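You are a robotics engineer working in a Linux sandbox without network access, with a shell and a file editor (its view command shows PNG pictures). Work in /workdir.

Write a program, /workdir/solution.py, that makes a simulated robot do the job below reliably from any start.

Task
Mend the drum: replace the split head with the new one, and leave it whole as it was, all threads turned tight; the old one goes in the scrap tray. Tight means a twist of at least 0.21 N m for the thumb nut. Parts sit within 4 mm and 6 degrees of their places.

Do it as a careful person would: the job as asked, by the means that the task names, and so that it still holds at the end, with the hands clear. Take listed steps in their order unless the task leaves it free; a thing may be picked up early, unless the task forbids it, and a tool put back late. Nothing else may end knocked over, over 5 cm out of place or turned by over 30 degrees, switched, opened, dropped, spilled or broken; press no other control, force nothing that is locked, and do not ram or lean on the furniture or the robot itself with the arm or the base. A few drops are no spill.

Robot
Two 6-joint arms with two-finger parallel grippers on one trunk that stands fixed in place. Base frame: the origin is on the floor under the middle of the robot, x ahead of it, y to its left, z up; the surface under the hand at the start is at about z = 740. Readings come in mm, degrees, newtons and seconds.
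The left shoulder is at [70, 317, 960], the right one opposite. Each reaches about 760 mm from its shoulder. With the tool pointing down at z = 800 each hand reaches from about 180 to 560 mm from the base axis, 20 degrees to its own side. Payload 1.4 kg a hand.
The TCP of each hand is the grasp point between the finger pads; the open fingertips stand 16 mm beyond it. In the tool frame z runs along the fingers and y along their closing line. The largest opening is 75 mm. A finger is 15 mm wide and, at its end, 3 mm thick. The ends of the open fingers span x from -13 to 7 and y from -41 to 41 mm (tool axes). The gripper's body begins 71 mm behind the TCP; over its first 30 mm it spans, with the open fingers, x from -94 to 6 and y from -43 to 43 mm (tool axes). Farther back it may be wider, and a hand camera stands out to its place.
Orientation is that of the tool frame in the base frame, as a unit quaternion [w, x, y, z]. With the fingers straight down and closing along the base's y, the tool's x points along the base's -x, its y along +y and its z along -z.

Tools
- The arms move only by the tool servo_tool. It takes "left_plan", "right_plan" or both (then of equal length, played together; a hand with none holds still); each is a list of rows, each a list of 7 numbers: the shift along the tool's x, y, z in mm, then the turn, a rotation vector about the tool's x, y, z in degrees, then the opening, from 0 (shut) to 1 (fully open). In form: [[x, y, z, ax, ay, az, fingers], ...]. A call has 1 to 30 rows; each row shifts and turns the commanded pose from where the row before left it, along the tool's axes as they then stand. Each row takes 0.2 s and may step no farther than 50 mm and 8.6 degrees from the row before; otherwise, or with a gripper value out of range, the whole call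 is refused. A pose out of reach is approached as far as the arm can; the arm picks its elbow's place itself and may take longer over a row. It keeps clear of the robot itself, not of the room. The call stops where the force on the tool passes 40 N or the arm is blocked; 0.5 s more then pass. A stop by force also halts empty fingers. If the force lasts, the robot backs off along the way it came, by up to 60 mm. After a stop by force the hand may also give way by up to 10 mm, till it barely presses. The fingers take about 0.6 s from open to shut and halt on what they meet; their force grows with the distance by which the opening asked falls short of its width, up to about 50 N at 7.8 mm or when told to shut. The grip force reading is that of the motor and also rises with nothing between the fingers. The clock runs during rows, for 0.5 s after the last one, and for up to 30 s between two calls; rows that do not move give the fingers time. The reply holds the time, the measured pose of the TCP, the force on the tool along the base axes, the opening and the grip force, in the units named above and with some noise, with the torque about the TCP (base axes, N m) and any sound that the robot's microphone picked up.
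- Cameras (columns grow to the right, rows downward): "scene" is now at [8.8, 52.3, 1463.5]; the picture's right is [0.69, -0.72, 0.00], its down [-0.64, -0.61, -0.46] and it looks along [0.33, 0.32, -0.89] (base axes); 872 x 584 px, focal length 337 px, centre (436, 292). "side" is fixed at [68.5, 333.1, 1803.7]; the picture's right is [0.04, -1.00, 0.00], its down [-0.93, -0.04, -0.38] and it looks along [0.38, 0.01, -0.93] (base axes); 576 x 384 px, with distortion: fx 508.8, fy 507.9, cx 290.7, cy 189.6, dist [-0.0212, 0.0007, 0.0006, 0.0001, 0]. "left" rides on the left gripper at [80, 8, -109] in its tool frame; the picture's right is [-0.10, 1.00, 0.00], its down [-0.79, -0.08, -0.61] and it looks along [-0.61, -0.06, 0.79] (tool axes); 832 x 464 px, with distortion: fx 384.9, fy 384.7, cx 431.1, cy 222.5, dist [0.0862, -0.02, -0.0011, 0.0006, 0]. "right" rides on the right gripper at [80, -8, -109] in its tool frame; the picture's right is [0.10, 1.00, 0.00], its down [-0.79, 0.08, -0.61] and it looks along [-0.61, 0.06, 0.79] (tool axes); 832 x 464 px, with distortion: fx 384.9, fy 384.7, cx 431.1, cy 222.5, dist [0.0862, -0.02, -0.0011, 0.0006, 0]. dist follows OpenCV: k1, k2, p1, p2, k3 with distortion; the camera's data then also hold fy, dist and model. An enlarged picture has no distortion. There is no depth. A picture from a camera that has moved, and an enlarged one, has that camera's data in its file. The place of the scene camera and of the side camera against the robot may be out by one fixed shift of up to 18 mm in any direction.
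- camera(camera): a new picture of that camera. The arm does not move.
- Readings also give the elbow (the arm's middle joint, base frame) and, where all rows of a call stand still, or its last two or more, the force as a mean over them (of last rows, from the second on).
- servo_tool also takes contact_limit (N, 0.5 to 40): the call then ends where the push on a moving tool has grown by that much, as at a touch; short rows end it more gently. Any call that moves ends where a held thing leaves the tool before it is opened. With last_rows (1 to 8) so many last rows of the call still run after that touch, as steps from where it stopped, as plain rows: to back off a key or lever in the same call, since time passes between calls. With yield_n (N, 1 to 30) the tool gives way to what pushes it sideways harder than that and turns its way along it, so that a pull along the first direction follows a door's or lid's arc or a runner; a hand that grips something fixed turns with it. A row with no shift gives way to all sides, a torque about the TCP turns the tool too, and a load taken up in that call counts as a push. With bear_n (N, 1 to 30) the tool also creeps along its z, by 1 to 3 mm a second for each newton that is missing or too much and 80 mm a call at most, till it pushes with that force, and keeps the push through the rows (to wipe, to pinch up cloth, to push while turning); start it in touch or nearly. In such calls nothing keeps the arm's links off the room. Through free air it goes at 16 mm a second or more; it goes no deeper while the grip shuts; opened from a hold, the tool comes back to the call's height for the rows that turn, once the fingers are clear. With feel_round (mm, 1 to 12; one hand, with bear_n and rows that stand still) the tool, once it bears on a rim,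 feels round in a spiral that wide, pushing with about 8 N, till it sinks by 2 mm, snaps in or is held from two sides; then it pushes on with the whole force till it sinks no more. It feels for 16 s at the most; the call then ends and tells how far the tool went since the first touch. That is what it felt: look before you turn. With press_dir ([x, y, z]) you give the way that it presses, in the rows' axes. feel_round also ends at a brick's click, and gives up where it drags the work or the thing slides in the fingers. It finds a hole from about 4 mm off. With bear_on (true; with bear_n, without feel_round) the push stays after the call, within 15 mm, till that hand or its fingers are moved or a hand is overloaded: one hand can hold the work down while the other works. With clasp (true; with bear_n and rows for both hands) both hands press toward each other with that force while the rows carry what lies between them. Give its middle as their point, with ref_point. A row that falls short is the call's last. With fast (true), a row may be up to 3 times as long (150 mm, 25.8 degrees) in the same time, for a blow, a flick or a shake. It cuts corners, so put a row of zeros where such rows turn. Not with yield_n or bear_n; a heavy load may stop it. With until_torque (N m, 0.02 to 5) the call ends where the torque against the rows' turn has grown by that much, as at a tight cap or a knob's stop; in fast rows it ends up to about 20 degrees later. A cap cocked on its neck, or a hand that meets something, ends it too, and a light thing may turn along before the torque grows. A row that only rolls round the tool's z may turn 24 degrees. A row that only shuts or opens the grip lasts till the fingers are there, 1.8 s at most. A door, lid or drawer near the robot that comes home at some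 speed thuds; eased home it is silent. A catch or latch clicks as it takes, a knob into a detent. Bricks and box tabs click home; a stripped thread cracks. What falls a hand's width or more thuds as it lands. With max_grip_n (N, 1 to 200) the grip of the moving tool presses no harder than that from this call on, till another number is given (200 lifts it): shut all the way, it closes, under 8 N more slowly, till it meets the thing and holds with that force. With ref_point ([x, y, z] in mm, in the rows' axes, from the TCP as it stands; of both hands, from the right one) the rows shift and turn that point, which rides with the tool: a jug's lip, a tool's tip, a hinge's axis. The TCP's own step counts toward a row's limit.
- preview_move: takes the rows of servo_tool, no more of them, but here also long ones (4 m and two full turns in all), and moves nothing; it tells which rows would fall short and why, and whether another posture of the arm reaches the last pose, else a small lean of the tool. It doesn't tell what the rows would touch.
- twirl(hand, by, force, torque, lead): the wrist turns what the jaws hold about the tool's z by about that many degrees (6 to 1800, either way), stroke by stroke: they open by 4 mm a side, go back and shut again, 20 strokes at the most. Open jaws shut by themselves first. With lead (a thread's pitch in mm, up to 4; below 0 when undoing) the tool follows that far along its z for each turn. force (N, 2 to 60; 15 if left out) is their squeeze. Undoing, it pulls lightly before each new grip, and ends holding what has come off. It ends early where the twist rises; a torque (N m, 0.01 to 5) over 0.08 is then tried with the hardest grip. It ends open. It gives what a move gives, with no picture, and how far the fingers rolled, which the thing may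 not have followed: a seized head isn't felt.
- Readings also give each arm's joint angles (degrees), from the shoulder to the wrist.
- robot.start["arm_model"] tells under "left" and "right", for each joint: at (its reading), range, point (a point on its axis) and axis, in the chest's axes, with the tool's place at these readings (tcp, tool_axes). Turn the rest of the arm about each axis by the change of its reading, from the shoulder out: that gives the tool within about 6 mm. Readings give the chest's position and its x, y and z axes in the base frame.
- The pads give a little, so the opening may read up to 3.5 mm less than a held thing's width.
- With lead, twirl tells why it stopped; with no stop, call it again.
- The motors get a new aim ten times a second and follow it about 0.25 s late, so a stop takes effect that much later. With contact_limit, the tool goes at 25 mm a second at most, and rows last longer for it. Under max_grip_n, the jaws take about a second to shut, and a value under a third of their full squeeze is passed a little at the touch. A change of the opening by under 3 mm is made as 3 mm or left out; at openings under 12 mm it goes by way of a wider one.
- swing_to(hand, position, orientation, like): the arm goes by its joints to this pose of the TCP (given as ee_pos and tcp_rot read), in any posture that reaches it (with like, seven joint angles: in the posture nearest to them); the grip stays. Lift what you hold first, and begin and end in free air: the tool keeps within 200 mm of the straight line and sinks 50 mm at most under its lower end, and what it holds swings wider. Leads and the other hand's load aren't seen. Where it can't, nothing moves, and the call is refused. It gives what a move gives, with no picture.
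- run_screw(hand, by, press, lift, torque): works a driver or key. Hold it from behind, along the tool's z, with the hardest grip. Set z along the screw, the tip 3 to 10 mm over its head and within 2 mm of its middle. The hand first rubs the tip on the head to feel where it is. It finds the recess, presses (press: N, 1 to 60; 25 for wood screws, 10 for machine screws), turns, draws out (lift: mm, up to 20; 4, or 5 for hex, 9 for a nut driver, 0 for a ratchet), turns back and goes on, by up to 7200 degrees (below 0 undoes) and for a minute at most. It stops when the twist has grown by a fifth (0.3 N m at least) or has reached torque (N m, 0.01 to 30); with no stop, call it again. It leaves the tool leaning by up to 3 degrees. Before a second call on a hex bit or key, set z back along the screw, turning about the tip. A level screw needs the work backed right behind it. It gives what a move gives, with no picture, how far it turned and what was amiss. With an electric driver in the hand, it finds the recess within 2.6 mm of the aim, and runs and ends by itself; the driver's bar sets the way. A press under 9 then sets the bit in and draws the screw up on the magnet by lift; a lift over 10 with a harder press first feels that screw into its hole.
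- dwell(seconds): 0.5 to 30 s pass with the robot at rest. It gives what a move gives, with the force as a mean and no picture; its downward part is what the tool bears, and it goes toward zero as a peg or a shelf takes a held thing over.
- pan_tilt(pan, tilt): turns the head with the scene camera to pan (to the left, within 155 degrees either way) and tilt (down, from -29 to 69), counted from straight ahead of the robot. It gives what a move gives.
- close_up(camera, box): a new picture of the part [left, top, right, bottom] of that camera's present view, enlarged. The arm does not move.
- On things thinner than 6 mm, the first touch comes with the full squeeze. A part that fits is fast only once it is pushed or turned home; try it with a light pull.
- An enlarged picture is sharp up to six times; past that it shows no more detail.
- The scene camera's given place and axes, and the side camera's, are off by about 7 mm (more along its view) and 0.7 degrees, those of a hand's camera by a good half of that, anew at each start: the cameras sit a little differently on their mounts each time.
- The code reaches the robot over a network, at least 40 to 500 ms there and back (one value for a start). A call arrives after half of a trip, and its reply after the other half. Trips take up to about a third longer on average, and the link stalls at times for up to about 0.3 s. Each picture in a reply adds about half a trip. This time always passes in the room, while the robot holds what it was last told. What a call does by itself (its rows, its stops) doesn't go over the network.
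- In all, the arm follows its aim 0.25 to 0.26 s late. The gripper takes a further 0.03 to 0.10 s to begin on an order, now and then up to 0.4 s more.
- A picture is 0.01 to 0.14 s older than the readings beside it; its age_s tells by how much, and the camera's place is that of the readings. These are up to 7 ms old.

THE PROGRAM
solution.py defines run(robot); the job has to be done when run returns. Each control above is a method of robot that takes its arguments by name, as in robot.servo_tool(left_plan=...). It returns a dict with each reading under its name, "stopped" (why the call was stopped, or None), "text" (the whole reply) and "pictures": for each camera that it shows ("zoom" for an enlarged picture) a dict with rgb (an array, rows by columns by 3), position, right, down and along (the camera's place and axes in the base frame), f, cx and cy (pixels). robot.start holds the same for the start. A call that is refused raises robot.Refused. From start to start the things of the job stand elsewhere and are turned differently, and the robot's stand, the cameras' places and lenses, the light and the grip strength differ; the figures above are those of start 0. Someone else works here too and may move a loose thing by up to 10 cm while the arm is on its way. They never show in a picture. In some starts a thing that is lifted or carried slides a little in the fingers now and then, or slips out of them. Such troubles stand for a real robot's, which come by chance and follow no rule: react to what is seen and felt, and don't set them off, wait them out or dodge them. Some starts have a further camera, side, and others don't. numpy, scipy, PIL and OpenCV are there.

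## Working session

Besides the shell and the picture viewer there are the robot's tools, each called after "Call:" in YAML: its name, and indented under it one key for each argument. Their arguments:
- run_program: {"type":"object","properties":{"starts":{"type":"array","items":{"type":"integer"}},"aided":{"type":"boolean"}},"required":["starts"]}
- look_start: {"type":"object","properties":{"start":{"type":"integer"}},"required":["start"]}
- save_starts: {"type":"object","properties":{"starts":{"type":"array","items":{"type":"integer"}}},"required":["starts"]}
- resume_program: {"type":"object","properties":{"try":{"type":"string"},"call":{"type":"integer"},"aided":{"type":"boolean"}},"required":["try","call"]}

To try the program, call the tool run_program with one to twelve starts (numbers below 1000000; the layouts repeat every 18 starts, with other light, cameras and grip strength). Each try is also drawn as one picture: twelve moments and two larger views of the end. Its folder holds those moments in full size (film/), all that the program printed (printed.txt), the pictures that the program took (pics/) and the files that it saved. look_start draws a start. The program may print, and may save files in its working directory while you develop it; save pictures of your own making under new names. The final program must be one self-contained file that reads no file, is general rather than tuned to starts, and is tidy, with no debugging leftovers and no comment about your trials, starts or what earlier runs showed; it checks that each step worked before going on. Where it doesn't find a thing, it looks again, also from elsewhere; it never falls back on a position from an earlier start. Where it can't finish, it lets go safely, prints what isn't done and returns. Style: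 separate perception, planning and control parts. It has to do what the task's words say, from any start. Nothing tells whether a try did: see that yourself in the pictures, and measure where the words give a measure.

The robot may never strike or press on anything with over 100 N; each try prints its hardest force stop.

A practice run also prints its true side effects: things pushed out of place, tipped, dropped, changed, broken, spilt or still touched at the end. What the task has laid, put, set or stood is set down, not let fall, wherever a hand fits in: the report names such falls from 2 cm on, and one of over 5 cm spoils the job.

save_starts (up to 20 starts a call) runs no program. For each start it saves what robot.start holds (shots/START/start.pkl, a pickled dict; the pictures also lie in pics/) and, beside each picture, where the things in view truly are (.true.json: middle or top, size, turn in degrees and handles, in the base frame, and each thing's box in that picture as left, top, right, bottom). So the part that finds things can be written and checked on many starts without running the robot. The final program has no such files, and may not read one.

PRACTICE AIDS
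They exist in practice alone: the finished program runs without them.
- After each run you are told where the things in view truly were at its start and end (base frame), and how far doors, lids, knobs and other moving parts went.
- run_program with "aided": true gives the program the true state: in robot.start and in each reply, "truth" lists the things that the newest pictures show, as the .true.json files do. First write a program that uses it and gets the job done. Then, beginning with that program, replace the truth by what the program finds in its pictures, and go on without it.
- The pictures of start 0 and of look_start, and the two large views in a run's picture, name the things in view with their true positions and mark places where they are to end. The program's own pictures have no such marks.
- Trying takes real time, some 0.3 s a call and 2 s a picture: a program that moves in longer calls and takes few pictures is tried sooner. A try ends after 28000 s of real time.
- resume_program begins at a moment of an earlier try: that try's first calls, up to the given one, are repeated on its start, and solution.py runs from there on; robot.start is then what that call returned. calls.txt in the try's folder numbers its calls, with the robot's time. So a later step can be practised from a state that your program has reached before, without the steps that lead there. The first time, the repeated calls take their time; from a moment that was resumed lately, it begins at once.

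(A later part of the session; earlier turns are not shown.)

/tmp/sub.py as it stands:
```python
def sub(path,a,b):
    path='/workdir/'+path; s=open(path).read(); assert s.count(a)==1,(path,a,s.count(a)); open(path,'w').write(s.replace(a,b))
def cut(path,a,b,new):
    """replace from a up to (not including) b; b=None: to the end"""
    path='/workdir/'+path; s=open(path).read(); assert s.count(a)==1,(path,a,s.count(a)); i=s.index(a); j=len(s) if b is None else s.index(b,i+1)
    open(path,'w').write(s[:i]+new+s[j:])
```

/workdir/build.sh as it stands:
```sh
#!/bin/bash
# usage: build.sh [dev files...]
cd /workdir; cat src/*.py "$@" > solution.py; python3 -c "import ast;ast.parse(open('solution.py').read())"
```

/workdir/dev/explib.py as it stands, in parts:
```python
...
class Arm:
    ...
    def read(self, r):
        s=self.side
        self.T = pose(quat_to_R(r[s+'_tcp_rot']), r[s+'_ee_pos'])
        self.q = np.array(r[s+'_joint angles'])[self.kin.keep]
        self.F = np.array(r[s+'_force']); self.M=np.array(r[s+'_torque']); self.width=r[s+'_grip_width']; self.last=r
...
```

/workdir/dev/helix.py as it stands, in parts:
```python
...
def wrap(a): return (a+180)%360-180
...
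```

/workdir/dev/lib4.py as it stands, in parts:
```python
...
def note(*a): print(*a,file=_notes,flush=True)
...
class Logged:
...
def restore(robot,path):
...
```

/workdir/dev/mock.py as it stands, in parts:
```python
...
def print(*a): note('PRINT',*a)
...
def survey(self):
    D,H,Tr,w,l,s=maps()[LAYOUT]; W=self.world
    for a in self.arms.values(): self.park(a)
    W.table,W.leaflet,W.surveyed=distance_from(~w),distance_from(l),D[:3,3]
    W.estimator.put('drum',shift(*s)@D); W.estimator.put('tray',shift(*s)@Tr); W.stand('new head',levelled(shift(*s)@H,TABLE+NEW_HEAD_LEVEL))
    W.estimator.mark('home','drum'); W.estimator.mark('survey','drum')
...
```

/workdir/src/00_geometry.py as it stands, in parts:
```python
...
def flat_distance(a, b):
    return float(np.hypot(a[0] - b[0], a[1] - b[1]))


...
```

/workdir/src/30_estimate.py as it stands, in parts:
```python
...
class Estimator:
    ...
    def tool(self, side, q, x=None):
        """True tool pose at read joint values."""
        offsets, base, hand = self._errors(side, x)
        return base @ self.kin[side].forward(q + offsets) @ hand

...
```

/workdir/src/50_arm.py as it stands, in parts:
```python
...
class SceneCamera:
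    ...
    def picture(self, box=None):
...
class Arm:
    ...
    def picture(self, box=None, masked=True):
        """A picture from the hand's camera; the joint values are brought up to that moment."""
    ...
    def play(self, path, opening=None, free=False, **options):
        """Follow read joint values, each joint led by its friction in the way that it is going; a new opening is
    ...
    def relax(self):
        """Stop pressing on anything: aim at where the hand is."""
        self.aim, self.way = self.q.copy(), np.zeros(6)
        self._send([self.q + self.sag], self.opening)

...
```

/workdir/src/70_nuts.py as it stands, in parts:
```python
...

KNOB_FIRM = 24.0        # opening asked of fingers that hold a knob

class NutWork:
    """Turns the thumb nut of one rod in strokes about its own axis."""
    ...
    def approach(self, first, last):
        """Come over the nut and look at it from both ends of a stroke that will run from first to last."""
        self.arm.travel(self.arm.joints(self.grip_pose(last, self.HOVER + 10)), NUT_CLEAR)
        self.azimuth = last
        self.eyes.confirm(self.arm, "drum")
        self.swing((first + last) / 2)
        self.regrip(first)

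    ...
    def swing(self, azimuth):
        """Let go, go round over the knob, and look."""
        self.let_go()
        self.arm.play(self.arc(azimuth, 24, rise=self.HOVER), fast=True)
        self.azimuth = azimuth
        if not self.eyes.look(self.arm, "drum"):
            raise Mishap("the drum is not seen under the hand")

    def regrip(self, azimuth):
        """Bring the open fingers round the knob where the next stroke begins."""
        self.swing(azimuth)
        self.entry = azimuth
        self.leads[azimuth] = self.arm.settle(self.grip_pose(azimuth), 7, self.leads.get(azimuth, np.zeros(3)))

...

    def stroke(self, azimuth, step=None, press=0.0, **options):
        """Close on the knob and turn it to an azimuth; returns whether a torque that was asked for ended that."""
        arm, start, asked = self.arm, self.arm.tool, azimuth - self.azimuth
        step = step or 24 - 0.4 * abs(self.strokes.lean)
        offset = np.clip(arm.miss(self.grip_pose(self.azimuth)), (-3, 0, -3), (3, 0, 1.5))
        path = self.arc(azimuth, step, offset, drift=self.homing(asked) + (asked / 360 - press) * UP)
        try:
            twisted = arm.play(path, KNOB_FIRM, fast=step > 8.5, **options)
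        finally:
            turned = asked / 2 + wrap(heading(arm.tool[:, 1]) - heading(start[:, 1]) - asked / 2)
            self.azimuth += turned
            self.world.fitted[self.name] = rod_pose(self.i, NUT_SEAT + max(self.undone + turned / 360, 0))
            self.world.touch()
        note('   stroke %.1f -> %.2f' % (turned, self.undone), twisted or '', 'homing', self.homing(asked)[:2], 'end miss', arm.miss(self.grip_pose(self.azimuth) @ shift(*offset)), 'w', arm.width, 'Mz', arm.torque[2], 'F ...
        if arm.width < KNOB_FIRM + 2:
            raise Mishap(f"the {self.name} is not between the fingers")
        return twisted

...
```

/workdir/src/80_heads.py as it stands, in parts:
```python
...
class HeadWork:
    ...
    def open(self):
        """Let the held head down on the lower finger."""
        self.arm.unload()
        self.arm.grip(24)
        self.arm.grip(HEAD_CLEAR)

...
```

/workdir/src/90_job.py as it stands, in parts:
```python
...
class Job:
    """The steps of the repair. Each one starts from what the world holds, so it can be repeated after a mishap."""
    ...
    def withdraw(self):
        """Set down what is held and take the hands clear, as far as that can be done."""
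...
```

```bash
cd /workdir && python3 - <<'EOF'
exec(open('/tmp/sub.py').read())
sub('src/70_nuts.py',"KNOB_FIRM = 24.0        # opening asked of fingers that hold a knob","KNOB_FIRM, KNOB_HARD = 24.0, 18.0       # openings asked of fingers that hold a knob, and that tighten it")
sub('src/70_nuts.py',"def stroke(self, azimuth, step=None, press=0.0, **options):","def stroke(self, azimuth, step=None, press=0.0, opening=KNOB_FIRM, **options):")
sub('src/70_nuts.py',"twisted = arm.play(path, KNOB_FIRM, fast","twisted = arm.play(path, opening, fast")
EOF
cat > dev/x_torque.py <<'EOF'

def yaws(work):
    work.arm.picture(); t=Logged.truth; t=t['things'] if isinstance(t,dict) else t
    nut=min((x for x in t if x['name']=='thumb nut'),key=lambda x:flat_distance(x['centre'],work.arm.tool[:3,3]))
    d=[x for x in t if x['name']=='small drum shell']; h=[x for x in t if x['name']=='drum hoop']
    return nut['yaw'],d[0]['yaw'] if d else np.nan,nut['centre'][2],nut['foot_top_z'],h and h[0]['foot_top_z']
def sweep(work,step,n,limit=9,until=None):
    note('SWEEP',work.i,step)
    S=work.strokes; state=work.__dict__.setdefault('cum',[0,None])
    if state[1] is None: a,d,*_=yaws(work); state[1]=a-d
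    d0=None
    for k in range(n):
        if step<0 and work.azimuth+step<S.lo: work.regrip(S.hi)
        if step>0 and work.azimuth+step>S.hi: work.regrip(S.lo)
        work.stroke(work.azimuth+step,step=4,opening=KNOB_HARD,press=1.0)
        m,F,w=work.arm.torque[2],work.arm.force,work.arm.width
        a,d,*z=yaws(work); state[0]+=wrap(a-d-state[1]); state[1]=a-d; d0=d if d0 is None else d0
        note('T nut %d turn %5.0f Mz %5.2f drum %3.0f hand %6.1f'%(work.i,state[0],m,d-d0,work.azimuth),w,F,*z)
        if abs(m)>limit or abs(d-d0)>3 or (until is not None and (state[0]-until)*step>0): break
    work.arm.relax()
def main(robot):
    job=Job(robot); crew=job.crew; crew.survey()
    w=NutWork(crew,1); w.approach(w.strokes.middle-30,w.strokes.hi)
    sweep(w,5,12); sweep(w,-6,80,0.8); sweep(w,6,14); sweep(w,-6,30,0.8); w.swing(w.azimuth)
    w=NutWork(crew,2); w.approach(w.strokes.hi-20,w.strokes.lo)
    sweep(w,-6,50,0.8); sweep(w,6,10); w.swing(w.azimuth)
    w=NutWork(crew,3); w.approach(w.strokes.middle,w.strokes.lo)
    sweep(w,5,12); sweep(w,-6,60,0.8); w.swing(w.azimuth)
    job.withdraw()
EOF
bash build.sh dev/lib4.py dev/x_torque.py
```

```text
(no output)
```

Call:
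run_program:
  starts: [0]
  aided: true

```text
start 0: the program crashed; ended at 286 s after 309 calls; force stops 0; side effects: wd nut is still touched; picture: runs/028_start0/film.png
truly, at the start (base frame, mm): new head middle [545.0, 660.0, 779.0], turned -63.0 degrees; drum hoop middle [390.0, 350.0, 821.0], turned -90.0 degrees; thumb nut middle [460.0, 280.0, 831.0], turned -90.0 degrees; thumb nut middle [460.0, 420.0, 831.0], turned -90.0 degrees; thumb nut middle [320.0, 420.0, 831.0], turned -90.0 degrees; thumb nut middle [320.0, 280.0, 831.0], turned -90.0 degrees; split head middle [390.0, 350.0, 809.0], turned -90.0 degrees; scrap tray top [451.0, 56.0, 744.0], turned -92.0 degrees; scrap tray middle [451.0, 56.0, 755.0], turned -92.0 degrees; small drum shell middle [390.0, 350.0, 783.0], turned -90.0 degrees
truly, at the end (base frame, mm): new head middle [545.0, 660.0, 779.0], turned -63.0 degrees; drum hoop middle [389.0, 352.0, 821.0], turned -92.0 degrees; thumb nut middle [456.0, 278.0, 831.0], turned -92.0 degrees; thumb nut middle [461.0, 418.0, 831.0], turned -92.0 degrees; thumb nut middle [321.0, 423.0, 831.0], turned -91.0 degrees; thumb nut middle [316.0, 283.0, 831.0], turned -92.0 degrees; split head middle [389.0, 352.0, 809.0], turned -92.0 degrees; scrap tray top [451.0, 56.0, 744.0], turned -92.0 degrees; small drum shell middle [388.0, 351.0, 783.0], turned -92.0 degrees; head rest middle [545.0, 660.0, 762.0], turned -63.0 degrees; scrap tray middle [451.0, 56.0, 755.0], turned -92.0 degrees
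Traceback (most recent call last):
  File "solution.py", line 3261, in run
    try: main(robot)
         ~~~~^^^^^^^
  File "solution.py", line 3289, in main
    sweep(w,5,12); sweep(w,-6,80,0.8); sweep(w,6,14); sweep(w,-6,30,0.8); w.swing(w.azimuth)
                                                      ~~~~~^^^^^^^^^^^^^
  File "solution.py", line 3280, in sweep
    work.stroke(work.azimuth+step,step=4,opening=KNOB_HARD,press=1.0)
    ~~~~~~~~~~~^^^^^^^^^^^^^^^^^^^^^^^^^^^^^^^^^^^^^^^^^^^^^^^^^^^^^^
  File "solution.py", line 2523, in stroke
    raise Mishap(f"the {self.name} is not between the fingers")
<run_path>.Mishap: the second nut is not between the fingers
```

```bash
cd /workdir && grep "^T nut\|SWEEP\|   # \|Error" runs/028_start0/notes.txt | sed 's/T nut//' | cut -c1-75 | awk '{printf "%s%s", $0, (NR%2?"   ||   ":"\n")}' | head -120
```

```text
SWEEP 1 5   ||    1 turn     3 Mz -0.33 drum   0 hand   -4.5 27.7 [-3.9 -1.7  0. ] 831.0 [81
 1 turn     5 Mz -0.30 drum   0 hand   -1.5 27.7 [-4.3 -1.9 -0.8] 831.0 [81   ||    1 turn     8 Mz -0.31 drum   0 hand    1.6 27.7 [-3.8 -1.3  0.5] 831.0 [81
 1 turn    12 Mz -0.24 drum   0 hand    5.0 27.7 [ 0.1 -1.2  1.4] 831.0 [81   ||    1 turn    16 Mz -0.24 drum   0 hand    8.8 27.7 [-3.9 -2.5  0.3] 831.0 [81
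 1 turn    20 Mz -0.16 drum   0 hand   12.6 27.7 [-2.6 -1.5  2.1] 831.0 [81   ||    1 turn    24 Mz -0.08 drum   0 hand   16.8 27.7 [-3.1 -0.8  1.8] 831.0 [81
 1 turn    28 Mz -0.08 drum   0 hand   21.2 27.7 [-3.1 -1.5  1.4] 831.0 [81   ||    1 turn    33 Mz -0.02 drum   0 hand   25.7 27.7 [1.1 0.7 4.4] 831.0 [812.0
 1 turn    38 Mz -0.05 drum   0 hand   30.5 27.7 [3.3 0.2 1.6] 831.0 [812.0   ||    1 turn    43 Mz -0.08 drum   0 hand   35.5 27.7 [3.8 1.  1.5] 831.0 [812.0
 1 turn    47 Mz -0.02 drum   0 hand   40.3 27.7 [2.6 0.3 1.2] 831.0 [812.0   ||   SWEEP 1 -6
 1 turn    42 Mz  0.04 drum   0 hand   34.6 27.7 [-4.1 -1.7  0.3] 831.0 [81   ||    1 turn    36 Mz  0.05 drum   0 hand   29.0 27.7 [-2.8 -1.2  1.3] 831.0 [81
 1 turn    31 Mz  0.07 drum   0 hand   23.6 27.7 [-5.1 -0.7  0.4] 831.0 [81   ||    1 turn    26 Mz  0.08 drum   0 hand   18.2 27.7 [2.4 2.3 2.3] 831.0 [812.0
 1 turn    21 Mz  0.16 drum   0 hand   13.3 27.7 [3.1 0.6 0.9] 831.0 [812.0   ||    1 turn    16 Mz  0.19 drum   0 hand    8.6 27.7 [ 1.4  1.1 -0.5] 831.0 [81
 1 turn    12 Mz  0.32 drum   0 hand    4.4 27.7 [2.6 1.8 1. ] 831.0 [812.0   ||    1 turn     8 Mz  0.24 drum   0 hand    0.6 27.7 [3.7 1.4 0.3] 831.0 [812.0
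 1 turn     5 Mz  0.27 drum   0 hand   -3.0 27.7 [3.2 2.3 1. ] 831.0 [812.0   ||    1 turn     2 Mz  0.34 drum   0 hand   -6.6 27.7 [4.3 2.1 1.5] 831.0 [812.0
 1 turn     0 Mz  0.47 drum   0 hand   -9.2 27.7 [1.6 1.2 0.7] 831.0 [812.0   ||    1 turn     0 Mz  0.53 drum   0 hand  -11.2 27.7 [ 2.9  1.6 -0.9] 831.0 [81
 1 turn     0 Mz  0.62 drum   0 hand  -12.7 27.7 [2.4 0.6 1.4] 831.0 [812.0   ||    1 turn     0 Mz  0.64 drum   0 hand  -14.1 27.7 [2.3 1.7 0.7] 831.0 [812.0
 1 turn     0 Mz  0.62 drum   0 hand  -15.8 27.3 [3.6 1.3 0.6] 831.0 [812.0   ||    1 turn     0 Mz  0.63 drum   0 hand  -17.9 27.3 [2.2 1.1 0.7] 831.0 [812.0
 1 turn     0 Mz  0.55 drum   0 hand  -20.4 27.3 [4.3 1.9 2. ] 831.0 [812.0   ||    1 turn     0 Mz  0.40 drum   0 hand  -23.1 27.7 [1.7 2.3 0.9] 831.0 [812.0
 1 turn     0 Mz  0.47 drum   0 hand  -26.0 27.7 [ 1.5  2.4 -1.1] 831.0 [81   ||    1 turn     0 Mz  0.50 drum   0 hand  -28.3 27.3 [3.2 1.  0.8] 831.0 [812.0
 1 turn     0 Mz  0.57 drum   0 hand  -30.0 27.7 [3.1 1.  0.9] 831.0 [812.0   ||    1 turn     0 Mz  0.63 drum   0 hand  -31.4 27.7 [3.6 1.2 0.2] 831.0 [812.0
 1 turn     0 Mz  0.67 drum   0 hand  -33.0 27.7 [4.3 2.6 1. ] 831.0 [812.0   ||    1 turn     0 Mz  0.58 drum   0 hand  -35.1 27.3 [2.9 2.2 0.3] 831.0 [812.0
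 1 turn     0 Mz  0.52 drum   0 hand  -37.4 27.7 [ 1.5  2.6 -0.2] 831.0 [81   ||    1 turn     0 Mz  0.49 drum   0 hand  -39.8 27.3 [2.7 1.  1.2] 831.0 [812.0
 1 turn     0 Mz  0.42 drum   0 hand  -42.8 27.7 [ 0.4 -0.2 -0.5] 831.0 [81   ||    1 turn     0 Mz  0.47 drum   0 hand  -45.2 27.3 [2.7 1.3 1.2] 831.0 [812.0
 1 turn     0 Mz  0.58 drum   0 hand  -47.3 27.7 [4.  1.6 1.1] 831.0 [812.0   ||    1 turn     0 Mz  0.62 drum   0 hand  -49.0 27.7 [2.3 1.7 1.7] 831.0 [812.0
 1 turn     0 Mz  0.67 drum   0 hand  -50.3 27.7 [3.8 1.5 1.6] 831.0 [812.0   ||    1 turn     0 Mz  0.57 drum   0 hand  -51.8 27.3 [3.2 1.8 1.3] 831.0 [812.0
 1 turn     0 Mz  0.50 drum   0 hand  -53.9 27.3 [1.8 1.3 0.8] 831.0 [812.0   ||    1 turn     0 Mz  0.47 drum   0 hand  -56.5 27.3 [ 3.3 -0.3  1.3] 831.0 [81
 1 turn     0 Mz  0.38 drum   0 hand  -59.6 27.7 [ 3.4  2.4 -0.1] 831.0 [81   ||    1 turn     0 Mz  0.45 drum   0 hand  -62.8 27.7 [ 3.6  0.8 -0.3] 831.0 [81
 1 turn     0 Mz  0.56 drum   0 hand  -65.0 27.7 [3.4 1.6 0.9] 831.0 [812.0   ||    1 turn     0 Mz  0.63 drum   0 hand  -66.9 27.7 [4.  1.1 0.2] 831.0 [812.0
 1 turn     0 Mz  0.65 drum   0 hand  -68.5 27.7 [ 4.  -0.3  0.6] 831.0 [81   ||    1 turn     0 Mz  0.58 drum   0 hand  -70.4 27.3 [2.9 0.2 0.8] 831.0 [812.0
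 1 turn     0 Mz  0.58 drum   0 hand  -72.6 27.7 [ 2.5  0.7 -0.2] 831.0 [81   ||    1 turn     0 Mz  0.50 drum   0 hand  -75.1 27.3 [2.7 0.1 1.3] 831.0 [812.0
 1 turn     0 Mz  0.41 drum   0 hand  -78.2 27.7 [ 3.  -0.2  1. ] 831.0 [81   ||    1 turn     0 Mz  0.49 drum   0 hand  123.9 27.7 [-4.  -2.5  2.3] 831.0 [81
 1 turn     0 Mz  0.43 drum   0 hand  120.0 27.7 [-4.7 -1.6  0.5] 831.0 [81   ||    1 turn     0 Mz  0.45 drum   0 hand  116.6 27.7 [-3.2 -2.4  1.3] 831.0 [81
 1 turn     0 Mz  0.56 drum   0 hand  113.7 27.7 [-4.1 -1.7  1.3] 831.0 [81   ||    1 turn     0 Mz  0.61 drum  -1 hand  111.1 27.7 [-3.3 -1.8  2. ] 831.0 [81
 1 turn     0 Mz  0.54 drum  -1 hand  108.3 27.3 [-3.6 -2.2  1.8] 831.0 [81   ||    1 turn     0 Mz  0.48 drum  -1 hand  105.0 27.7 [-3.  -1.8  1.2] 831.0 [81
 1 turn     0 Mz  0.36 drum  -1 hand  101.1 27.7 [-4.  -2.3  0.4] 831.0 [81   ||    1 turn     0 Mz  0.41 drum  -1 hand   97.6 27.7 [-4.1  0.   0.9] 831.0 [81
 1 turn     0 Mz  0.58 drum  -1 hand   94.8 27.7 [-5.  -1.4  0.4] 831.0 [81   ||    1 turn     0 Mz  0.64 drum  -1 hand   92.2 27.7 [-3.5 -1.7  0.2] 831.0 [81
 1 turn     0 Mz  0.54 drum  -1 hand   89.3 27.3 [-3.4 -1.7 -0.7] 831.0 [81   ||    1 turn     0 Mz  0.46 drum  -1 hand   85.7 27.3 [-4.3 -0.7  0.1] 831.0 [81
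 1 turn     0 Mz  0.41 drum  -1 hand   81.8 27.7 [-3.9 -1.6  0.7] 831.0 [81   ||    1 turn     0 Mz  0.51 drum  -1 hand   78.3 27.7 [-3.5 -1.   1.1] 831.0 [81
 1 turn     0 Mz  0.65 drum  -1 hand   75.8 27.7 [-3.8 -1.8  0.2] 831.0 [81   ||    1 turn     0 Mz  0.64 drum  -1 hand   73.3 27.3 [-3.7 -1.8  1.2] 831.0 [81
 1 turn     0 Mz  0.50 drum  -1 hand   70.5 27.7 [-3.2 -0.4  0.1] 831.0 [81   ||    1 turn     0 Mz  0.43 drum  -1 hand   67.0 27.3 [-2.8 -0.1 -0.4] 831.0 [81
 1 turn     0 Mz  0.43 drum  -1 hand   63.1 27.7 [-3.4 -1.6  1.3] 831.0 [81   ||    1 turn     0 Mz  0.53 drum  -1 hand   59.7 27.7 [-2.2  0.7  1.9] 831.0 [81
 1 turn     0 Mz  0.58 drum  -1 hand   57.2 27.7 [-3.2 -1.6  0. ] 831.0 [81   ||    1 turn     0 Mz  0.59 drum  -1 hand   54.7 27.3 [-3.6 -0.8  1.8] 831.0 [81
 1 turn     0 Mz  0.53 drum  -1 hand   51.8 27.7 [-3.7 -1.6  0.1] 831.0 [81   ||    1 turn     0 Mz  0.44 drum  -1 hand   47.8 27.3 [-3.8 -2.1 -0.7] 831.0 [81
 1 turn     0 Mz  0.44 drum  -1 hand   43.8 27.7 [-2.6 -1.4  0.7] 831.0 [81   ||    1 turn     0 Mz  0.61 drum  -1 hand   40.6 27.7 [-0.3  1.6  0.4] 831.0 [81
 1 turn     0 Mz  0.66 drum  -1 hand   38.0 27.7 [-2.4  0.3  2.5] 831.0 [81   ||    1 turn     0 Mz  0.53 drum  -1 hand   34.8 27.3 [-3.8 -0.8  2. ] 831.0 [81
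 1 turn     0 Mz  0.48 drum  -1 hand   30.7 27.3 [-0.8  0.7  2.2] 831.0 [81   ||    1 turn     0 Mz  0.42 drum  -1 hand   26.7 27.7 [-1.1  0.4  0.4] 831.0 [81
 1 turn     0 Mz  0.59 drum  -1 hand   23.6 27.7 [2.1 1.1 4. ] 831.0 [812.0   ||    1 turn     0 Mz  0.56 drum  -1 hand   21.0 27.7 [3.8 3.2 1.1] 831.0 [812.0
 1 turn     0 Mz  0.56 drum  -1 hand   18.0 27.7 [2.4 3.  1.4] 831.0 [812.0   ||    1 turn     0 Mz  0.56 drum  -1 hand   14.8 27.7 [4.2 3.6 1.2] 831.0 [812.0
 1 turn     0 Mz  0.45 drum  -1 hand   11.3 27.7 [2.8 1.4 1.7] 831.0 [812.0   ||    1 turn     0 Mz  0.48 drum  -1 hand    7.9 27.7 [2.6 2.1 1. ] 831.0 [812.0
SWEEP 1 6   ||    1 turn     2 Mz -0.28 drum   0 hand   10.8 27.7 [-4.8 -0.7 -1.1] 831.0 [81
 1 turn     4 Mz -0.24 drum   0 hand   13.8 27.7 [-4.  -1.3  1. ] 831.0 [81   ||    1 turn     6 Mz -0.22 drum   0 hand   17.0 28.1 [-2.6 -0.9  1.4] 831.0 [81
 1 turn     8 Mz -0.29 drum   0 hand   20.0 27.7 [-1.3 -1.7  1.8] 831.0 [81   ||    1 turn    12 Mz -0.25 drum   0 hand   23.2 27.7 [4.5 1.7 1.9] 831.0 [812.0
 1 turn    15 Mz -0.23 drum   0 hand   26.7 27.7 [2.5 0.5 1.3] 831.0 [812.0   ||    1 turn    19 Mz -0.19 drum   0 hand   30.6 27.7 [2.5 1.5 0.9] 831.0 [812.0
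 1 turn    23 Mz -0.14 drum   0 hand   34.7 27.7 [3.  1.6 1.6] 831.0 [812.0   ||    1 turn    27 Mz -0.10 drum   0 hand   38.9 27.7 [2.7 2.  1.3] 831.0 [812.0
 1 turn    32 Mz -0.05 drum   0 hand   43.4 27.7 [2.6 2.  1.2] 831.0 [812.0   ||    1 turn    36 Mz -0.09 drum   0 hand   47.8 27.7 [2.7 0.6 0.8] 831.0 [812.0
 1 turn    41 Mz -0.06 drum   0 hand   52.3 27.7 [ 3.6 -0.2  0.1] 831.0 [81   ||    1 turn    45 Mz -0.07 drum   0 hand   56.9 27.7 [3.  1.8 0.4] 831.0 [812.0
 1 turn    50 Mz -0.06 drum   0 hand   61.5 27.7 [2.8 1.5 1.2] 831.0 [812.0   ||   SWEEP 1 -6
 1 turn    44 Mz  0.04 drum   0 hand   55.0 27.7 [-3.7 -1.   0.5] 831.0 [81   ||    1 turn    37 Mz  0.01 drum   0 hand   48.3 27.7 [-2.8  0.6  0.2] 831.0 [81
 1 turn    30 Mz  0.06 drum   0 hand   41.4 27.7 [-3.7  0.2  0. ] 831.0 [81   ||    1 turn    24 Mz  0.11 drum   0 hand   34.8 28.1 [-1.5 -0.1  1.9] 831.0 [81
 1 turn    17 Mz  0.10 drum   0 hand   28.4 27.7 [-3.1 -1.5  2. ] 831.0 [81   ||    1 turn    11 Mz  0.20 drum   0 hand   22.7 28.1 [-3.6 -0.1  0.6] 831.0 [81
 1 turn     7 Mz  0.29 drum  -1 hand   17.6 27.7 [3.  3.8 1.5] 831.0 [812.0   ||    1 turn     2 Mz  0.28 drum  -1 hand   12.2 27.7 [2.6 1.5 1.2] 831.0 [812.0
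 1 turn     0 Mz  0.40 drum  -1 hand    8.2 27.7 [ 2.1  1.8 -0.4] 831.0 [81   ||    1 turn     0 Mz  0.55 drum  -1 hand    4.9 27.7 [2.7 1.6 1.6] 831.0 [812.0
 1 turn     0 Mz  0.68 drum  -1 hand    2.4 27.7 [3.8 1.9 3.4] 831.0 [812.0   ||    1 turn     0 Mz  0.72 drum  -1 hand    0.1 27.7 [4.7 1.3 1.1] 831.0 [812.0
 1 turn     0 Mz  0.59 drum  -1 hand   -3.1 27.7 [3.9 2.9 0.3] 831.0 [812.0   ||    1 turn     0 Mz  0.43 drum  -1 hand   -7.3 27.7 [2.6 3.  0.1] 831.0 [812.0
 1 turn     0 Mz  0.53 drum  -1 hand  -11.2 27.7 [1.3 2.  0.3] 831.0 [812.0   ||    1 turn     0 Mz  0.59 drum  -1 hand  -14.7 27.7 [2.3 0.2 1.1] 831.0 [812.0
 1 turn     0 Mz  0.56 drum  -1 hand  -18.1 27.3 [3.4 2.8 1.4] 831.0 [812.0   ||    1 turn     0 Mz  0.57 drum  -1 hand  -21.6 26.9 [4.2 1.9 1.5] 831.0 [812.0
 1 turn     0 Mz  0.72 drum  -1 hand  -24.4 26.9 [4.9 2.4 0.3] 831.0 [812.0   ||   
```

```bash
cd /workdir && grep CHECKPOINT runs/027_start216/notes.txt && cat > dev/x_torque.py <<'EOF'

def yaws(work):
    work.arm.picture(); t=Logged.truth; t=t['things'] if isinstance(t,dict) else t
    nut=min((x for x in t if x['name']=='thumb nut'),key=lambda x:flat_distance(x['centre'],work.arm.tool[:3,3]))
    d=[x for x in t if x['name']=='small drum shell']; h=[x for x in t if x['name']=='drum hoop']
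    return nut['yaw'],d[0]['yaw'] if d else h[0]['yaw'],nut['centre'][2]
CUM={}
def sweep(work,step,n,limit=9,until=None):
    note('SWEEP',work.i,step,'count %.2f'%work.undone)
    S=work.strokes; state=CUM.setdefault(work.i,[work.undone*360,None])
    a,d0,*_=yaws(work)
    if state[1] is None: state[1]=a-d0
    hist=[]
    for k in range(n):
        if step<0 and work.azimuth+step<S.lo: work.regrip(S.hi)
        if step>0 and work.azimuth+step>S.hi: work.regrip(S.lo)
        work.stroke(work.azimuth+step,step=4,opening=KNOB_HARD,press=0.5)
        m,F,w=work.arm.torque[2],work.arm.force,work.arm.width
        a,d,z=yaws(work); state[0]+=wrap(a-d-state[1]); state[1]=a-d; hist.append(state[0])
        note('T %d %.0f %.2f %.0f %.0f'%(work.i,state[0],m,d-d0,z))
        if abs(m)>limit or abs(d-d0)>4 or (until is not None and (state[0]-until)*step>0) or (len(hist)>4 and abs(hist[-1]-hist[-5])<=1): break
    work.arm.relax()
def main(robot):
    job=restore(robot,'/workdir/runs/027_start216/ck_7.pkl'); crew=job.crew
    for i in (0,2,1,3):
        w=NutWork(crew,i); w.approach(w.strokes.hi,w.strokes.lo)
        sweep(w,-25,9,0.3,250); sweep(w,-8,50,0.42)
        if i in (0,1): w.regrip(w.strokes.middle); sweep(w,7,12); w.regrip(w.strokes.hi)
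        sweep(w,-7,40,0.75); w.swing(w.azimuth)
    for i in (0,2,1,3):
        w=NutWork(crew,i); w.approach(w.strokes.middle,w.strokes.lo)
        sweep(w,-7,20,0.75); w.regrip(w.strokes.middle); sweep(w,7,14); w.regrip(w.strokes.hi); sweep(w,-7,30,0.75); w.swing(w.azimuth)
    job.withdraw()
EOF
cat > dev/sweeps.py <<'EOF'
import sys
for l in open(sys.argv[1]+'/notes.txt'):
    if l.startswith('SWEEP'): print('\n'+l.strip(),end=': ')
    elif l.startswith('T '):
        _,i,a,m,d,z=l.split(); print(f'{a}:{m}'+(f'(d{d})' if d not in('0','-0') else ''),end=' ')
    elif l.startswith('   # ') or 'Error' in l or 'Mishap' in l: print('\n',l[:150])
EOF
bash build.sh dev/lib4.py dev/x_torque.py
```

```text
CHECKPOINT 0 0 find the parts t 0 real 0
CHECKPOINT 1 20 take the thumb nuts off t 27.9 real 63
CHECKPOINT 2 358 take the hoop off t 658.8 real 1224
CHECKPOINT 3 372 put the split head in the scrap tray t 692.6 real 1280
CHECKPOINT 4 421 lay the new head on the shell t 775.0 real 1383
CHECKPOINT 5 466 put the hoop back t 857.1 real 1500
CHECKPOINT 6 521 put the thumb nuts back t 971.3 real 1744
CHECKPOINT 7 829 tighten the thumb nuts t 1528.6 real 2601
CHECKPOINT 8 1054 leave the drum in its place t 1895.7 real 3314
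CHECKPOINT 9 1057 check the drum t 1901.5 real 3319
```

```bash
cd /workdir && ls && cat dev/x_torque.py && cat src/70_nuts.py
```

```text
build.sh
dev
final.sh
old
pics
runs
shots
solution.py
src
start0
view

def yaws(work):
    work.arm.picture(); t=Logged.truth; t=t['things'] if isinstance(t,dict) else t
    nut=min((x for x in t if x['name']=='thumb nut'),key=lambda x:flat_distance(x['centre'],work.arm.tool[:3,3]))
    d=[x for x in t if x['name']=='small drum shell']; h=[x for x in t if x['name']=='drum hoop']
    return nut['yaw'],d[0]['yaw'] if d else h[0]['yaw'],nut['centre'][2]
CUM={}
def sweep(work,step,n,limit=9,until=None):
    note('SWEEP',work.i,step,'count %.2f'%work.undone)
    S=work.strokes; state=CUM.setdefault(work.i,[work.undone*360,None])
    a,d0,*_=yaws(work)
    if state[1] is None: state[1]=a-d0
    hist=[]
    for k in range(n):
        if step<0 and work.azimuth+step<S.lo: work.regrip(S.hi)
        if step>0 and work.azimuth+step>S.hi: work.regrip(S.lo)
        work.stroke(work.azimuth+step,step=4,opening=KNOB_HARD,press=0.5)
        m,F,w=work.arm.torque[2],work.arm.force,work.arm.width
        a,d,z=yaws(work); state[0]+=wrap(a-d-state[1]); state[1]=a-d; hist.append(state[0])
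        note('T %d %.0f %.2f %.0f %.0f'%(work.i,state[0],m,d-d0,z))
        if abs(m)>limit or abs(d-d0)>4 or (until is not None and (state[0]-until)*step>0) or (len(hist)>4 and abs(hist[-1]-hist[-5])<=1): break
    work.arm.relax()
def main(robot):
    job=restore(robot,'/workdir/runs/027_start216/ck_7.pkl'); crew=job.crew
    for i in (0,2,1,3):
        w=NutWork(crew,i); w.approach(w.strokes.hi,w.strokes.lo)
        sweep(w,-25,9,0.3,250); sweep(w,-8,50,0.42)
        if i in (0,1): w.regrip(w.strokes.middle); sweep(w,7,12); w.regrip(w.strokes.hi)
        sweep(w,-7,40,0.75); w.swing(w.azimuth)
    for i in (0,2,1,3):
        w=NutWork(crew,i); w.approach(w.strokes.middle,w.strokes.lo)
        sweep(w,-7,20,0.75); w.regrip(w.strokes.middle); sweep(w,7,14); w.regrip(w.strokes.hi); sweep(w,-7,30,0.75); w.swing(w.azimuth)
    job.withdraw()


# ======================================================================================
# The job: thumb nuts
# ======================================================================================

KNOB_FIRM, KNOB_HARD = 24.0, 18.0       # openings asked of fingers that hold a knob, and that tighten it


class NutWork:
    """Turns the thumb nut of one rod in strokes about its own axis."""

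    HOVER = 13.0        # rise of the hand at which the fingers pass over the knob
    LOWEST = 2.5        # a nut nearer to its seat than this is taken higher up, so that the fingers pass over the hoop
    SNUG = 0.25         # N m at which a nut is taken to have met its seat
    RELEASE = 6.0       # turns from its seat at which a nut leaves the thread

    def __init__(self, crew, i):
        self.world, self.eyes, self.i, self.name = crew.world, crew.eyes, i, NUTS[i]
        self.arm = crew.take_arm(needed(plan_strokes(self.world, crew.reaches, i), f"the {self.name} is out of reach").side)
        self.strokes = needed(plan_strokes(self.world, [self.arm.reach], i), f"the {self.name} is out of reach")
        self.azimuth = self.entry = self.strokes.middle     # of the hand now, and as it last went down round the knob
        self.leads, self.least_astray = {}, np.inf
        note('NUT', i, self.strokes.side, self.strokes.lean, round(self.strokes.lo), round(self.strokes.hi), 't', self.arm.reply['t'])  #DBG

    @property
    def undone(self):
        """Turns by which the nut stands over its seat."""
        return self.world.fitted[self.name][2, 3] - NUT_SEAT

    def grip_pose(self, azimuth, rise=0.0):
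        return nut_grip(self.world.rod(self.i, NUT_SEAT + max(self.undone, self.LOWEST) + rise), azimuth, self.strokes.lean)

    def arc(self, azimuth, step, offset=np.zeros(3), rise=0.0, drift=np.zeros(3)):
        """Read joint values that carry the hand round the nut, and by a drift, and then rest."""
        shares = np.r_[gentle_shares(int(abs(azimuth - self.azimuth) / step) + 2), 1]
        poses = [shift(*(s * drift)) @ self.grip_pose(self.azimuth + s * (azimuth - self.azimuth), rise) @ shift(*offset)
                 for s in shares]
        return list(self.arm.joints(np.array(poses)))

    def approach(self, first, last):
        """Come over the nut and look at it from both ends of a stroke that will run from first to last."""
        self.arm.travel(self.arm.joints(self.grip_pose(last, self.HOVER + 10)), NUT_CLEAR)
        self.azimuth = last
        self.eyes.confirm(self.arm, "drum")
        self.swing((first + last) / 2)
        self.regrip(first)

    def let_go(self):
        """Open and raise the fingers over the knob; one that has caught on the hoop is turned back out."""
        arm, hover = self.arm, self.grip_pose(self.azimuth, self.HOVER)
        for more in (0, 7):
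            arm.glide(shift(z=more) @ hover, opening=NUT_CLEAR, fast=True)
            if arm.miss(hover)[2] < 9:
                return
            note('   let go miss', arm.miss(hover), arm.width, arm.force)  #DBG
        arm.play(self.arc(self.entry, 6, rise=self.HOVER), KNOB_FIRM + 8)
        raise Mishap(f"the fingers did not come free of the {self.name}")

    def swing(self, azimuth):
        """Let go, go round over the knob, and look."""
        self.let_go()
        self.arm.play(self.arc(azimuth, 24, rise=self.HOVER), fast=True)
        self.azimuth = azimuth
        if not self.eyes.look(self.arm, "drum"):
            raise Mishap("the drum is not seen under the hand")

    def regrip(self, azimuth):
        """Bring the open fingers round the knob where the next stroke begins."""
        self.swing(azimuth)
        self.entry = azimuth
        self.leads[azimuth] = self.arm.settle(self.grip_pose(azimuth), 7, self.leads.get(azimuth, np.zeros(3)))

    def homing(self, degrees):
        """A drift of the hand that draws a drum which has crept back toward its place, as long as that helps."""
        share = self.world.share_astray()
        self.least_astray = min(self.least_astray, share)
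        if share > max(self.least_astray + 0.06, 0.4):
            return np.zeros(3)
        astray = self.world.rod(self.i, drum="home") - self.world.rod(self.i)
        distance = np.linalg.norm(astray) + 1e-9
        return astray / distance * np.clip(0.5 * (distance - 5), 0, 9) * min(abs(degrees) / 90, 1)

    def stroke(self, azimuth, step=None, press=0.0, opening=KNOB_FIRM, **options):
        """Close on the knob and turn it to an azimuth; returns whether a torque that was asked for ended that."""
        arm, start, asked = self.arm, self.arm.tool, azimuth - self.azimuth
        step = step or 24 - 0.4 * abs(self.strokes.lean)
        offset = np.clip(arm.miss(self.grip_pose(self.azimuth)), (-3, 0, -3), (3, 0, 1.5))
        path = self.arc(azimuth, step, offset, drift=self.homing(asked) + (asked / 360 - press) * UP)
        try:
            twisted = arm.play(path, opening, fast=step > 8.5, **options)
        finally:
            turned = asked / 2 + wrap(heading(arm.tool[:, 1]) - heading(start[:, 1]) - asked / 2)
            self.azimuth += turned
            self.world.fitted[self.name] = rod_pose(self.i, NUT_SEAT + max(self.undone + turned / 360, 0))
            self.world.touch()
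        note('   stroke %.1f -> %.2f' % (turned, self.undone), twisted or '', 'homing', self.homing(asked)[:2], 'end miss', arm.miss(self.grip_pose(self.azimuth) @ shift(*offset)), 'w', arm.width, 'Mz', arm.torque[2], 'F', arm.force)  #DBG
        if arm.width < KNOB_FIRM + 2:
            raise Mishap(f"the {self.name} is not between the fingers")
        return twisted

    def drum_yaw(self):
        """How far the drum stands turned from its place; it is looked at again if it has been touched."""
        if self.world.touched and not any(self.eyes.look(viewer, "drum") for viewer in (self.eyes.scene, self.arm)):
            raise Mishap("the drum is not seen")
        return heading(self.world.astray()[:, 0])

    # --- off

    def loosen(self):
        """Undo the first bit slowly, and see that the drum does not turn along."""
        before = self.drum_yaw()
        self.stroke(self.azimuth + 25, step=4)
        along = self.drum_yaw() - before
        if along > 10:
            self.stroke(self.azimuth - along, step=4)
            raise Mishap(f"the drum turns along with the {self.name}")

    def take_off(self):
        strokes = self.strokes
        self.approach(strokes.lo, strokes.hi)
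        if self.undone < 0.1:
            self.loosen()
        while self.undone < self.RELEASE - 0.17:
            if self.azimuth > strokes.hi - 20:
                self.regrip(strokes.lo)
            self.stroke(min(strokes.hi, self.azimuth + 360 * (self.RELEASE - 0.1 - self.undone)))
        half = min(strokes.span, 120) / 2
        for _ in range(8):
            self.regrip(strokes.middle - half)
            self.stroke(strokes.middle + half, step=10, press=-2.5, until_torque=self.SNUG)
            if self.lift_off():
                return
        raise Mishap(f"the {self.name} does not come off")

    def lift_off(self):
        """Draw the gripped nut off its rod; returns False if it still holds."""
        arm, world, start, counted = self.arm, self.world, self.arm.tool, self.world.fitted[self.name]
        arm.relax()
        arm.glide(shift(z=13) @ start, step=3)
        note('   lift', arm.tool[:3, 3] - start[:3, 3], arm.force, tr(self))  #DBG
        if arm.tool[2, 3] - start[2, 3] > 6:
            arm.hold(self.name, inv(start) @ world.place("drum") @ rod_pose(self.i, NUT_SEAT + THREAD))
            world.remove(self.name)
            arm.glide(shift(z=30) @ start, step=8, free=True)
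            self.eyes.check_load(arm)
            if self.eyes.look(arm, "drum"):
                return True
            arm.unload()
            world.fitted[self.name] = counted
        arm.glide(start, step=3)
        return False

    # --- on

    def run_down(self):
        """Spin the nut down to a little above its seat."""
        strokes = self.strokes
        self.approach(strokes.hi, strokes.lo)
        while self.undone > 1.05:
            if self.azimuth < strokes.lo + 20:
                self.regrip(strokes.hi)
            goal = max(strokes.lo, self.azimuth - 360 * (self.undone - 0.95))
            if self.stroke(goal, press=2.5 * (self.undone > THREAD - 1), until_torque=self.SNUG) and self.draw_up():
                break
        self.swing(self.azimuth)

    def draw_up(self):
        """Turn a nut that has met its seat on in small steps, until it turns no more or the drum begins to turn
        with it; returns False if the twist was not that of the seat."""
        before, twists = self.drum_yaw(), []
        for _ in range(8):
            if self.azimuth < self.strokes.lo + 8:
                self.regrip(self.strokes.hi)
            self.stroke(self.azimuth - 6, step=4)
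            twists.append(self.arm.torque[2])
            note('   twist', twists[-1], tr(self))  #DBG
            if max(twists[-2:]) < 0.15 and len(twists) > 1:
                return False
            if twists[-1] > 0.45 or (twists[-1] > 0.15 and self.drum_yaw() < before - 1.5):
                break
        self.arm.relax()
        if max(twists) < self.SNUG:
            return False
        self.world.fitted[self.name] = SEATS[self.name]
        return True

    def tighten(self):
        strokes = self.strokes
        self.approach(strokes.hi, strokes.lo)
        seated = self.undone < 0.01
        for _ in range(int(360 * (THREAD + 2) / 50)):
            if seated and self.draw_up():
                self.swing(self.azimuth)
                return
            if self.azimuth < strokes.lo + 20:
                self.regrip(strokes.hi)
            before = self.drum_yaw()
            seated = self.stroke(max(strokes.lo, self.azimuth - 55), step=6, until_torque=self.SNUG)
            seated = seated or self.arm.torque[2] > 0.2 or self.drum_yaw() < before - 6
        raise Mishap(f"the {self.name} does not get tight")


class NutCarry:
    """Carries the thumb nut of one rod to the table and back."""

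    def __init__(self, crew, i, keep_out=()):
        self.crew, self.world, self.eyes = crew, crew.world, crew.eyes
        self.i, self.name, self.keep_out = i, NUTS[i], keep_out

    def pick_up(self, pinch):
        arm, world = self.crew.take_arm(needed(pinch, f"the {self.name} is out of reach").side), self.world
        note('PICK', self.name, pinch.side, round(pinch.azimuth), pinch.lean, pinch.height, 'tilt %.0f' % tilt_of(world.pose(self.name)))  #DBG
        arm.travel(arm.joints(shift(z=30) @ pinch.pose(world.pose(self.name))), NUT_WIDE)
        tilt = tilt_of(world.pose(self.name))
        self.eyes.confirm(arm, self.name)
        nut = world.pose(self.name)
        if abs(tilt_of(nut) - tilt) > 20:
            raise Mishap(f"the {self.name} lies otherwise than it seemed")
        arm.settle(pinch.pose(nut), 8, free=True)
        arm.grip(33)
        arm.hold(self.name, pinch.held(inv(arm.tool) @ nut))
        world.remove(self.name)
        arm.glide(shift(z=35) @ arm.tool, step=10, opening=KNOB_FIRM if pinch.height > KNOB_FOOT else 0, free=True)
        self.eyes.check_load(arm)

    def set_down(self):
        arm, world = self.crew.arm, self.world
        place, azimuth, lying = needed(plan_nut_spot(world, arm.reach, arm.load_pose, world.rod(self.i), self.keep_out),
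                                       f"there is no place for the {self.name}")
        note('  spot', place, round(azimuth), lying, 'lean %.0f' % held_lean(arm.load_pose))  #DBG
        arm.travel(arm.joints(carrying(arm.load_pose, place + 20 * UP, azimuth, lying)))
        self.eyes.check_load(arm)
        if not arm.lower(carrying(arm.load_pose, place, azimuth, lying)):
            raise Mishap(f"the {self.name} did not meet the table")
        arm.relax()
        world.lay(self.name, nut_at_rest(arm.tool @ arm.load_pose))
        arm.unload()
        arm.grip(33)
        arm.glide(shift(z=30) @ arm.tool, step=10, opening=NUT_WIDE)
        self.eyes.confirm(arm, self.name)

    def righting(self):
        """A pinch toward standing the nut up. If there is none, the nut is first carried to a freer place as it lies."""
        crew, world = self.crew, self.world
        if plan_righting(world, crew.reaches, self.name) is None:
            self.pick_up(plan_any_pinch(world, crew.reaches, self.name))
            crew.put_aside()
            crew.arm.back_off()
            world.lose(self.name, world.pose(self.name))
            crew.find_lost(self.name)
        return plan_righting(world, crew.reaches, self.name)

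    def stand(self):
        """Leave the nut standing on the table; one that has fallen takes more than one move."""
        for _ in range(5):
            if self.world.stands_on(self.name, 0):
                return
            if not self.crew.load:
                self.pick_up(self.righting())
            self.set_down()
        raise Mishap(f"the {self.name} does not stand")

    def fetch(self):
        """Bring the nut to its rod; it is set down and taken anew until it sits well enough in the fingers."""
        crew, world = self.crew, self.world
        for _ in range(5):
            if not crew.load:
                pinch = None if world.toppled(self.name) else plan_fetch(world, crew.reaches, self.i)
                self.pick_up(pinch or self.righting())
            azimuth = plan_slip(world, crew.arm.reach, self.i, crew.arm.load_pose)
            if azimuth is not None:
                return self.slip_on(azimuth)
            self.set_down()
        raise Mishap(f"the {self.name} cannot be brought to its rod")

    def slip_on(self, azimuth):
        """Lower the held nut over its rod and leave it there."""
        arm, world, lead = self.crew.arm, self.world, np.zeros(3)
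        arm.travel(arm.joints(carrying(arm.load_pose, world.rod(self.i, ROD_TOP + 28), azimuth)))
        self.eyes.confirm(arm, "drum")
        for attempt in range(8):
            arm.glide(carrying(arm.load_pose, world.rod(self.i, ROD_TOP + 26) + lead, azimuth), step=6)
            self.eyes.look(arm, "drum")
            tip = self.eyes.rod_tip(arm, self.i)

            def miss():
                return apply(arm.tool, arm.load_pose[:3, 3]) - tip
            for _ in range(3):
                T = carrying(arm.load_pose, tip + lead, azimuth)
                arm.glide(shift(z=-5) @ T, step=4)
                landing = miss()
                if landing[2] > -2.5:
                    arm.wind(shift(z=-5) @ T, 0, 1.5 + 0.2 * attempt, 2)
                arm.glide(shift(z=-12) @ T, step=4)
                world.touch()
                note('INSERT', attempt, lead, 'landing', landing, 'miss', miss(), 'F', arm.force)  #DBG
                if miss()[2] < -4.5:
                    break
                lead = lead - landing * [0.7, 0.7, 0]
                arm.glide(shift(z=12) @ T, step=6)
            self.eyes.check_load(arm)
            if -11.5 < miss()[2] < -4.5 and np.hypot(*miss()[:2]) < 5:
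                arm.relax()
                arm.unload()
                world.fitted[self.name] = rod_pose(self.i, NUT_SEAT + THREAD)
                arm.glide(shift(z=25) @ arm.tool, step=8, opening=NUT_CLEAR)
                return
        raise Mishap(f"the {self.name} does not go over its rod")
```

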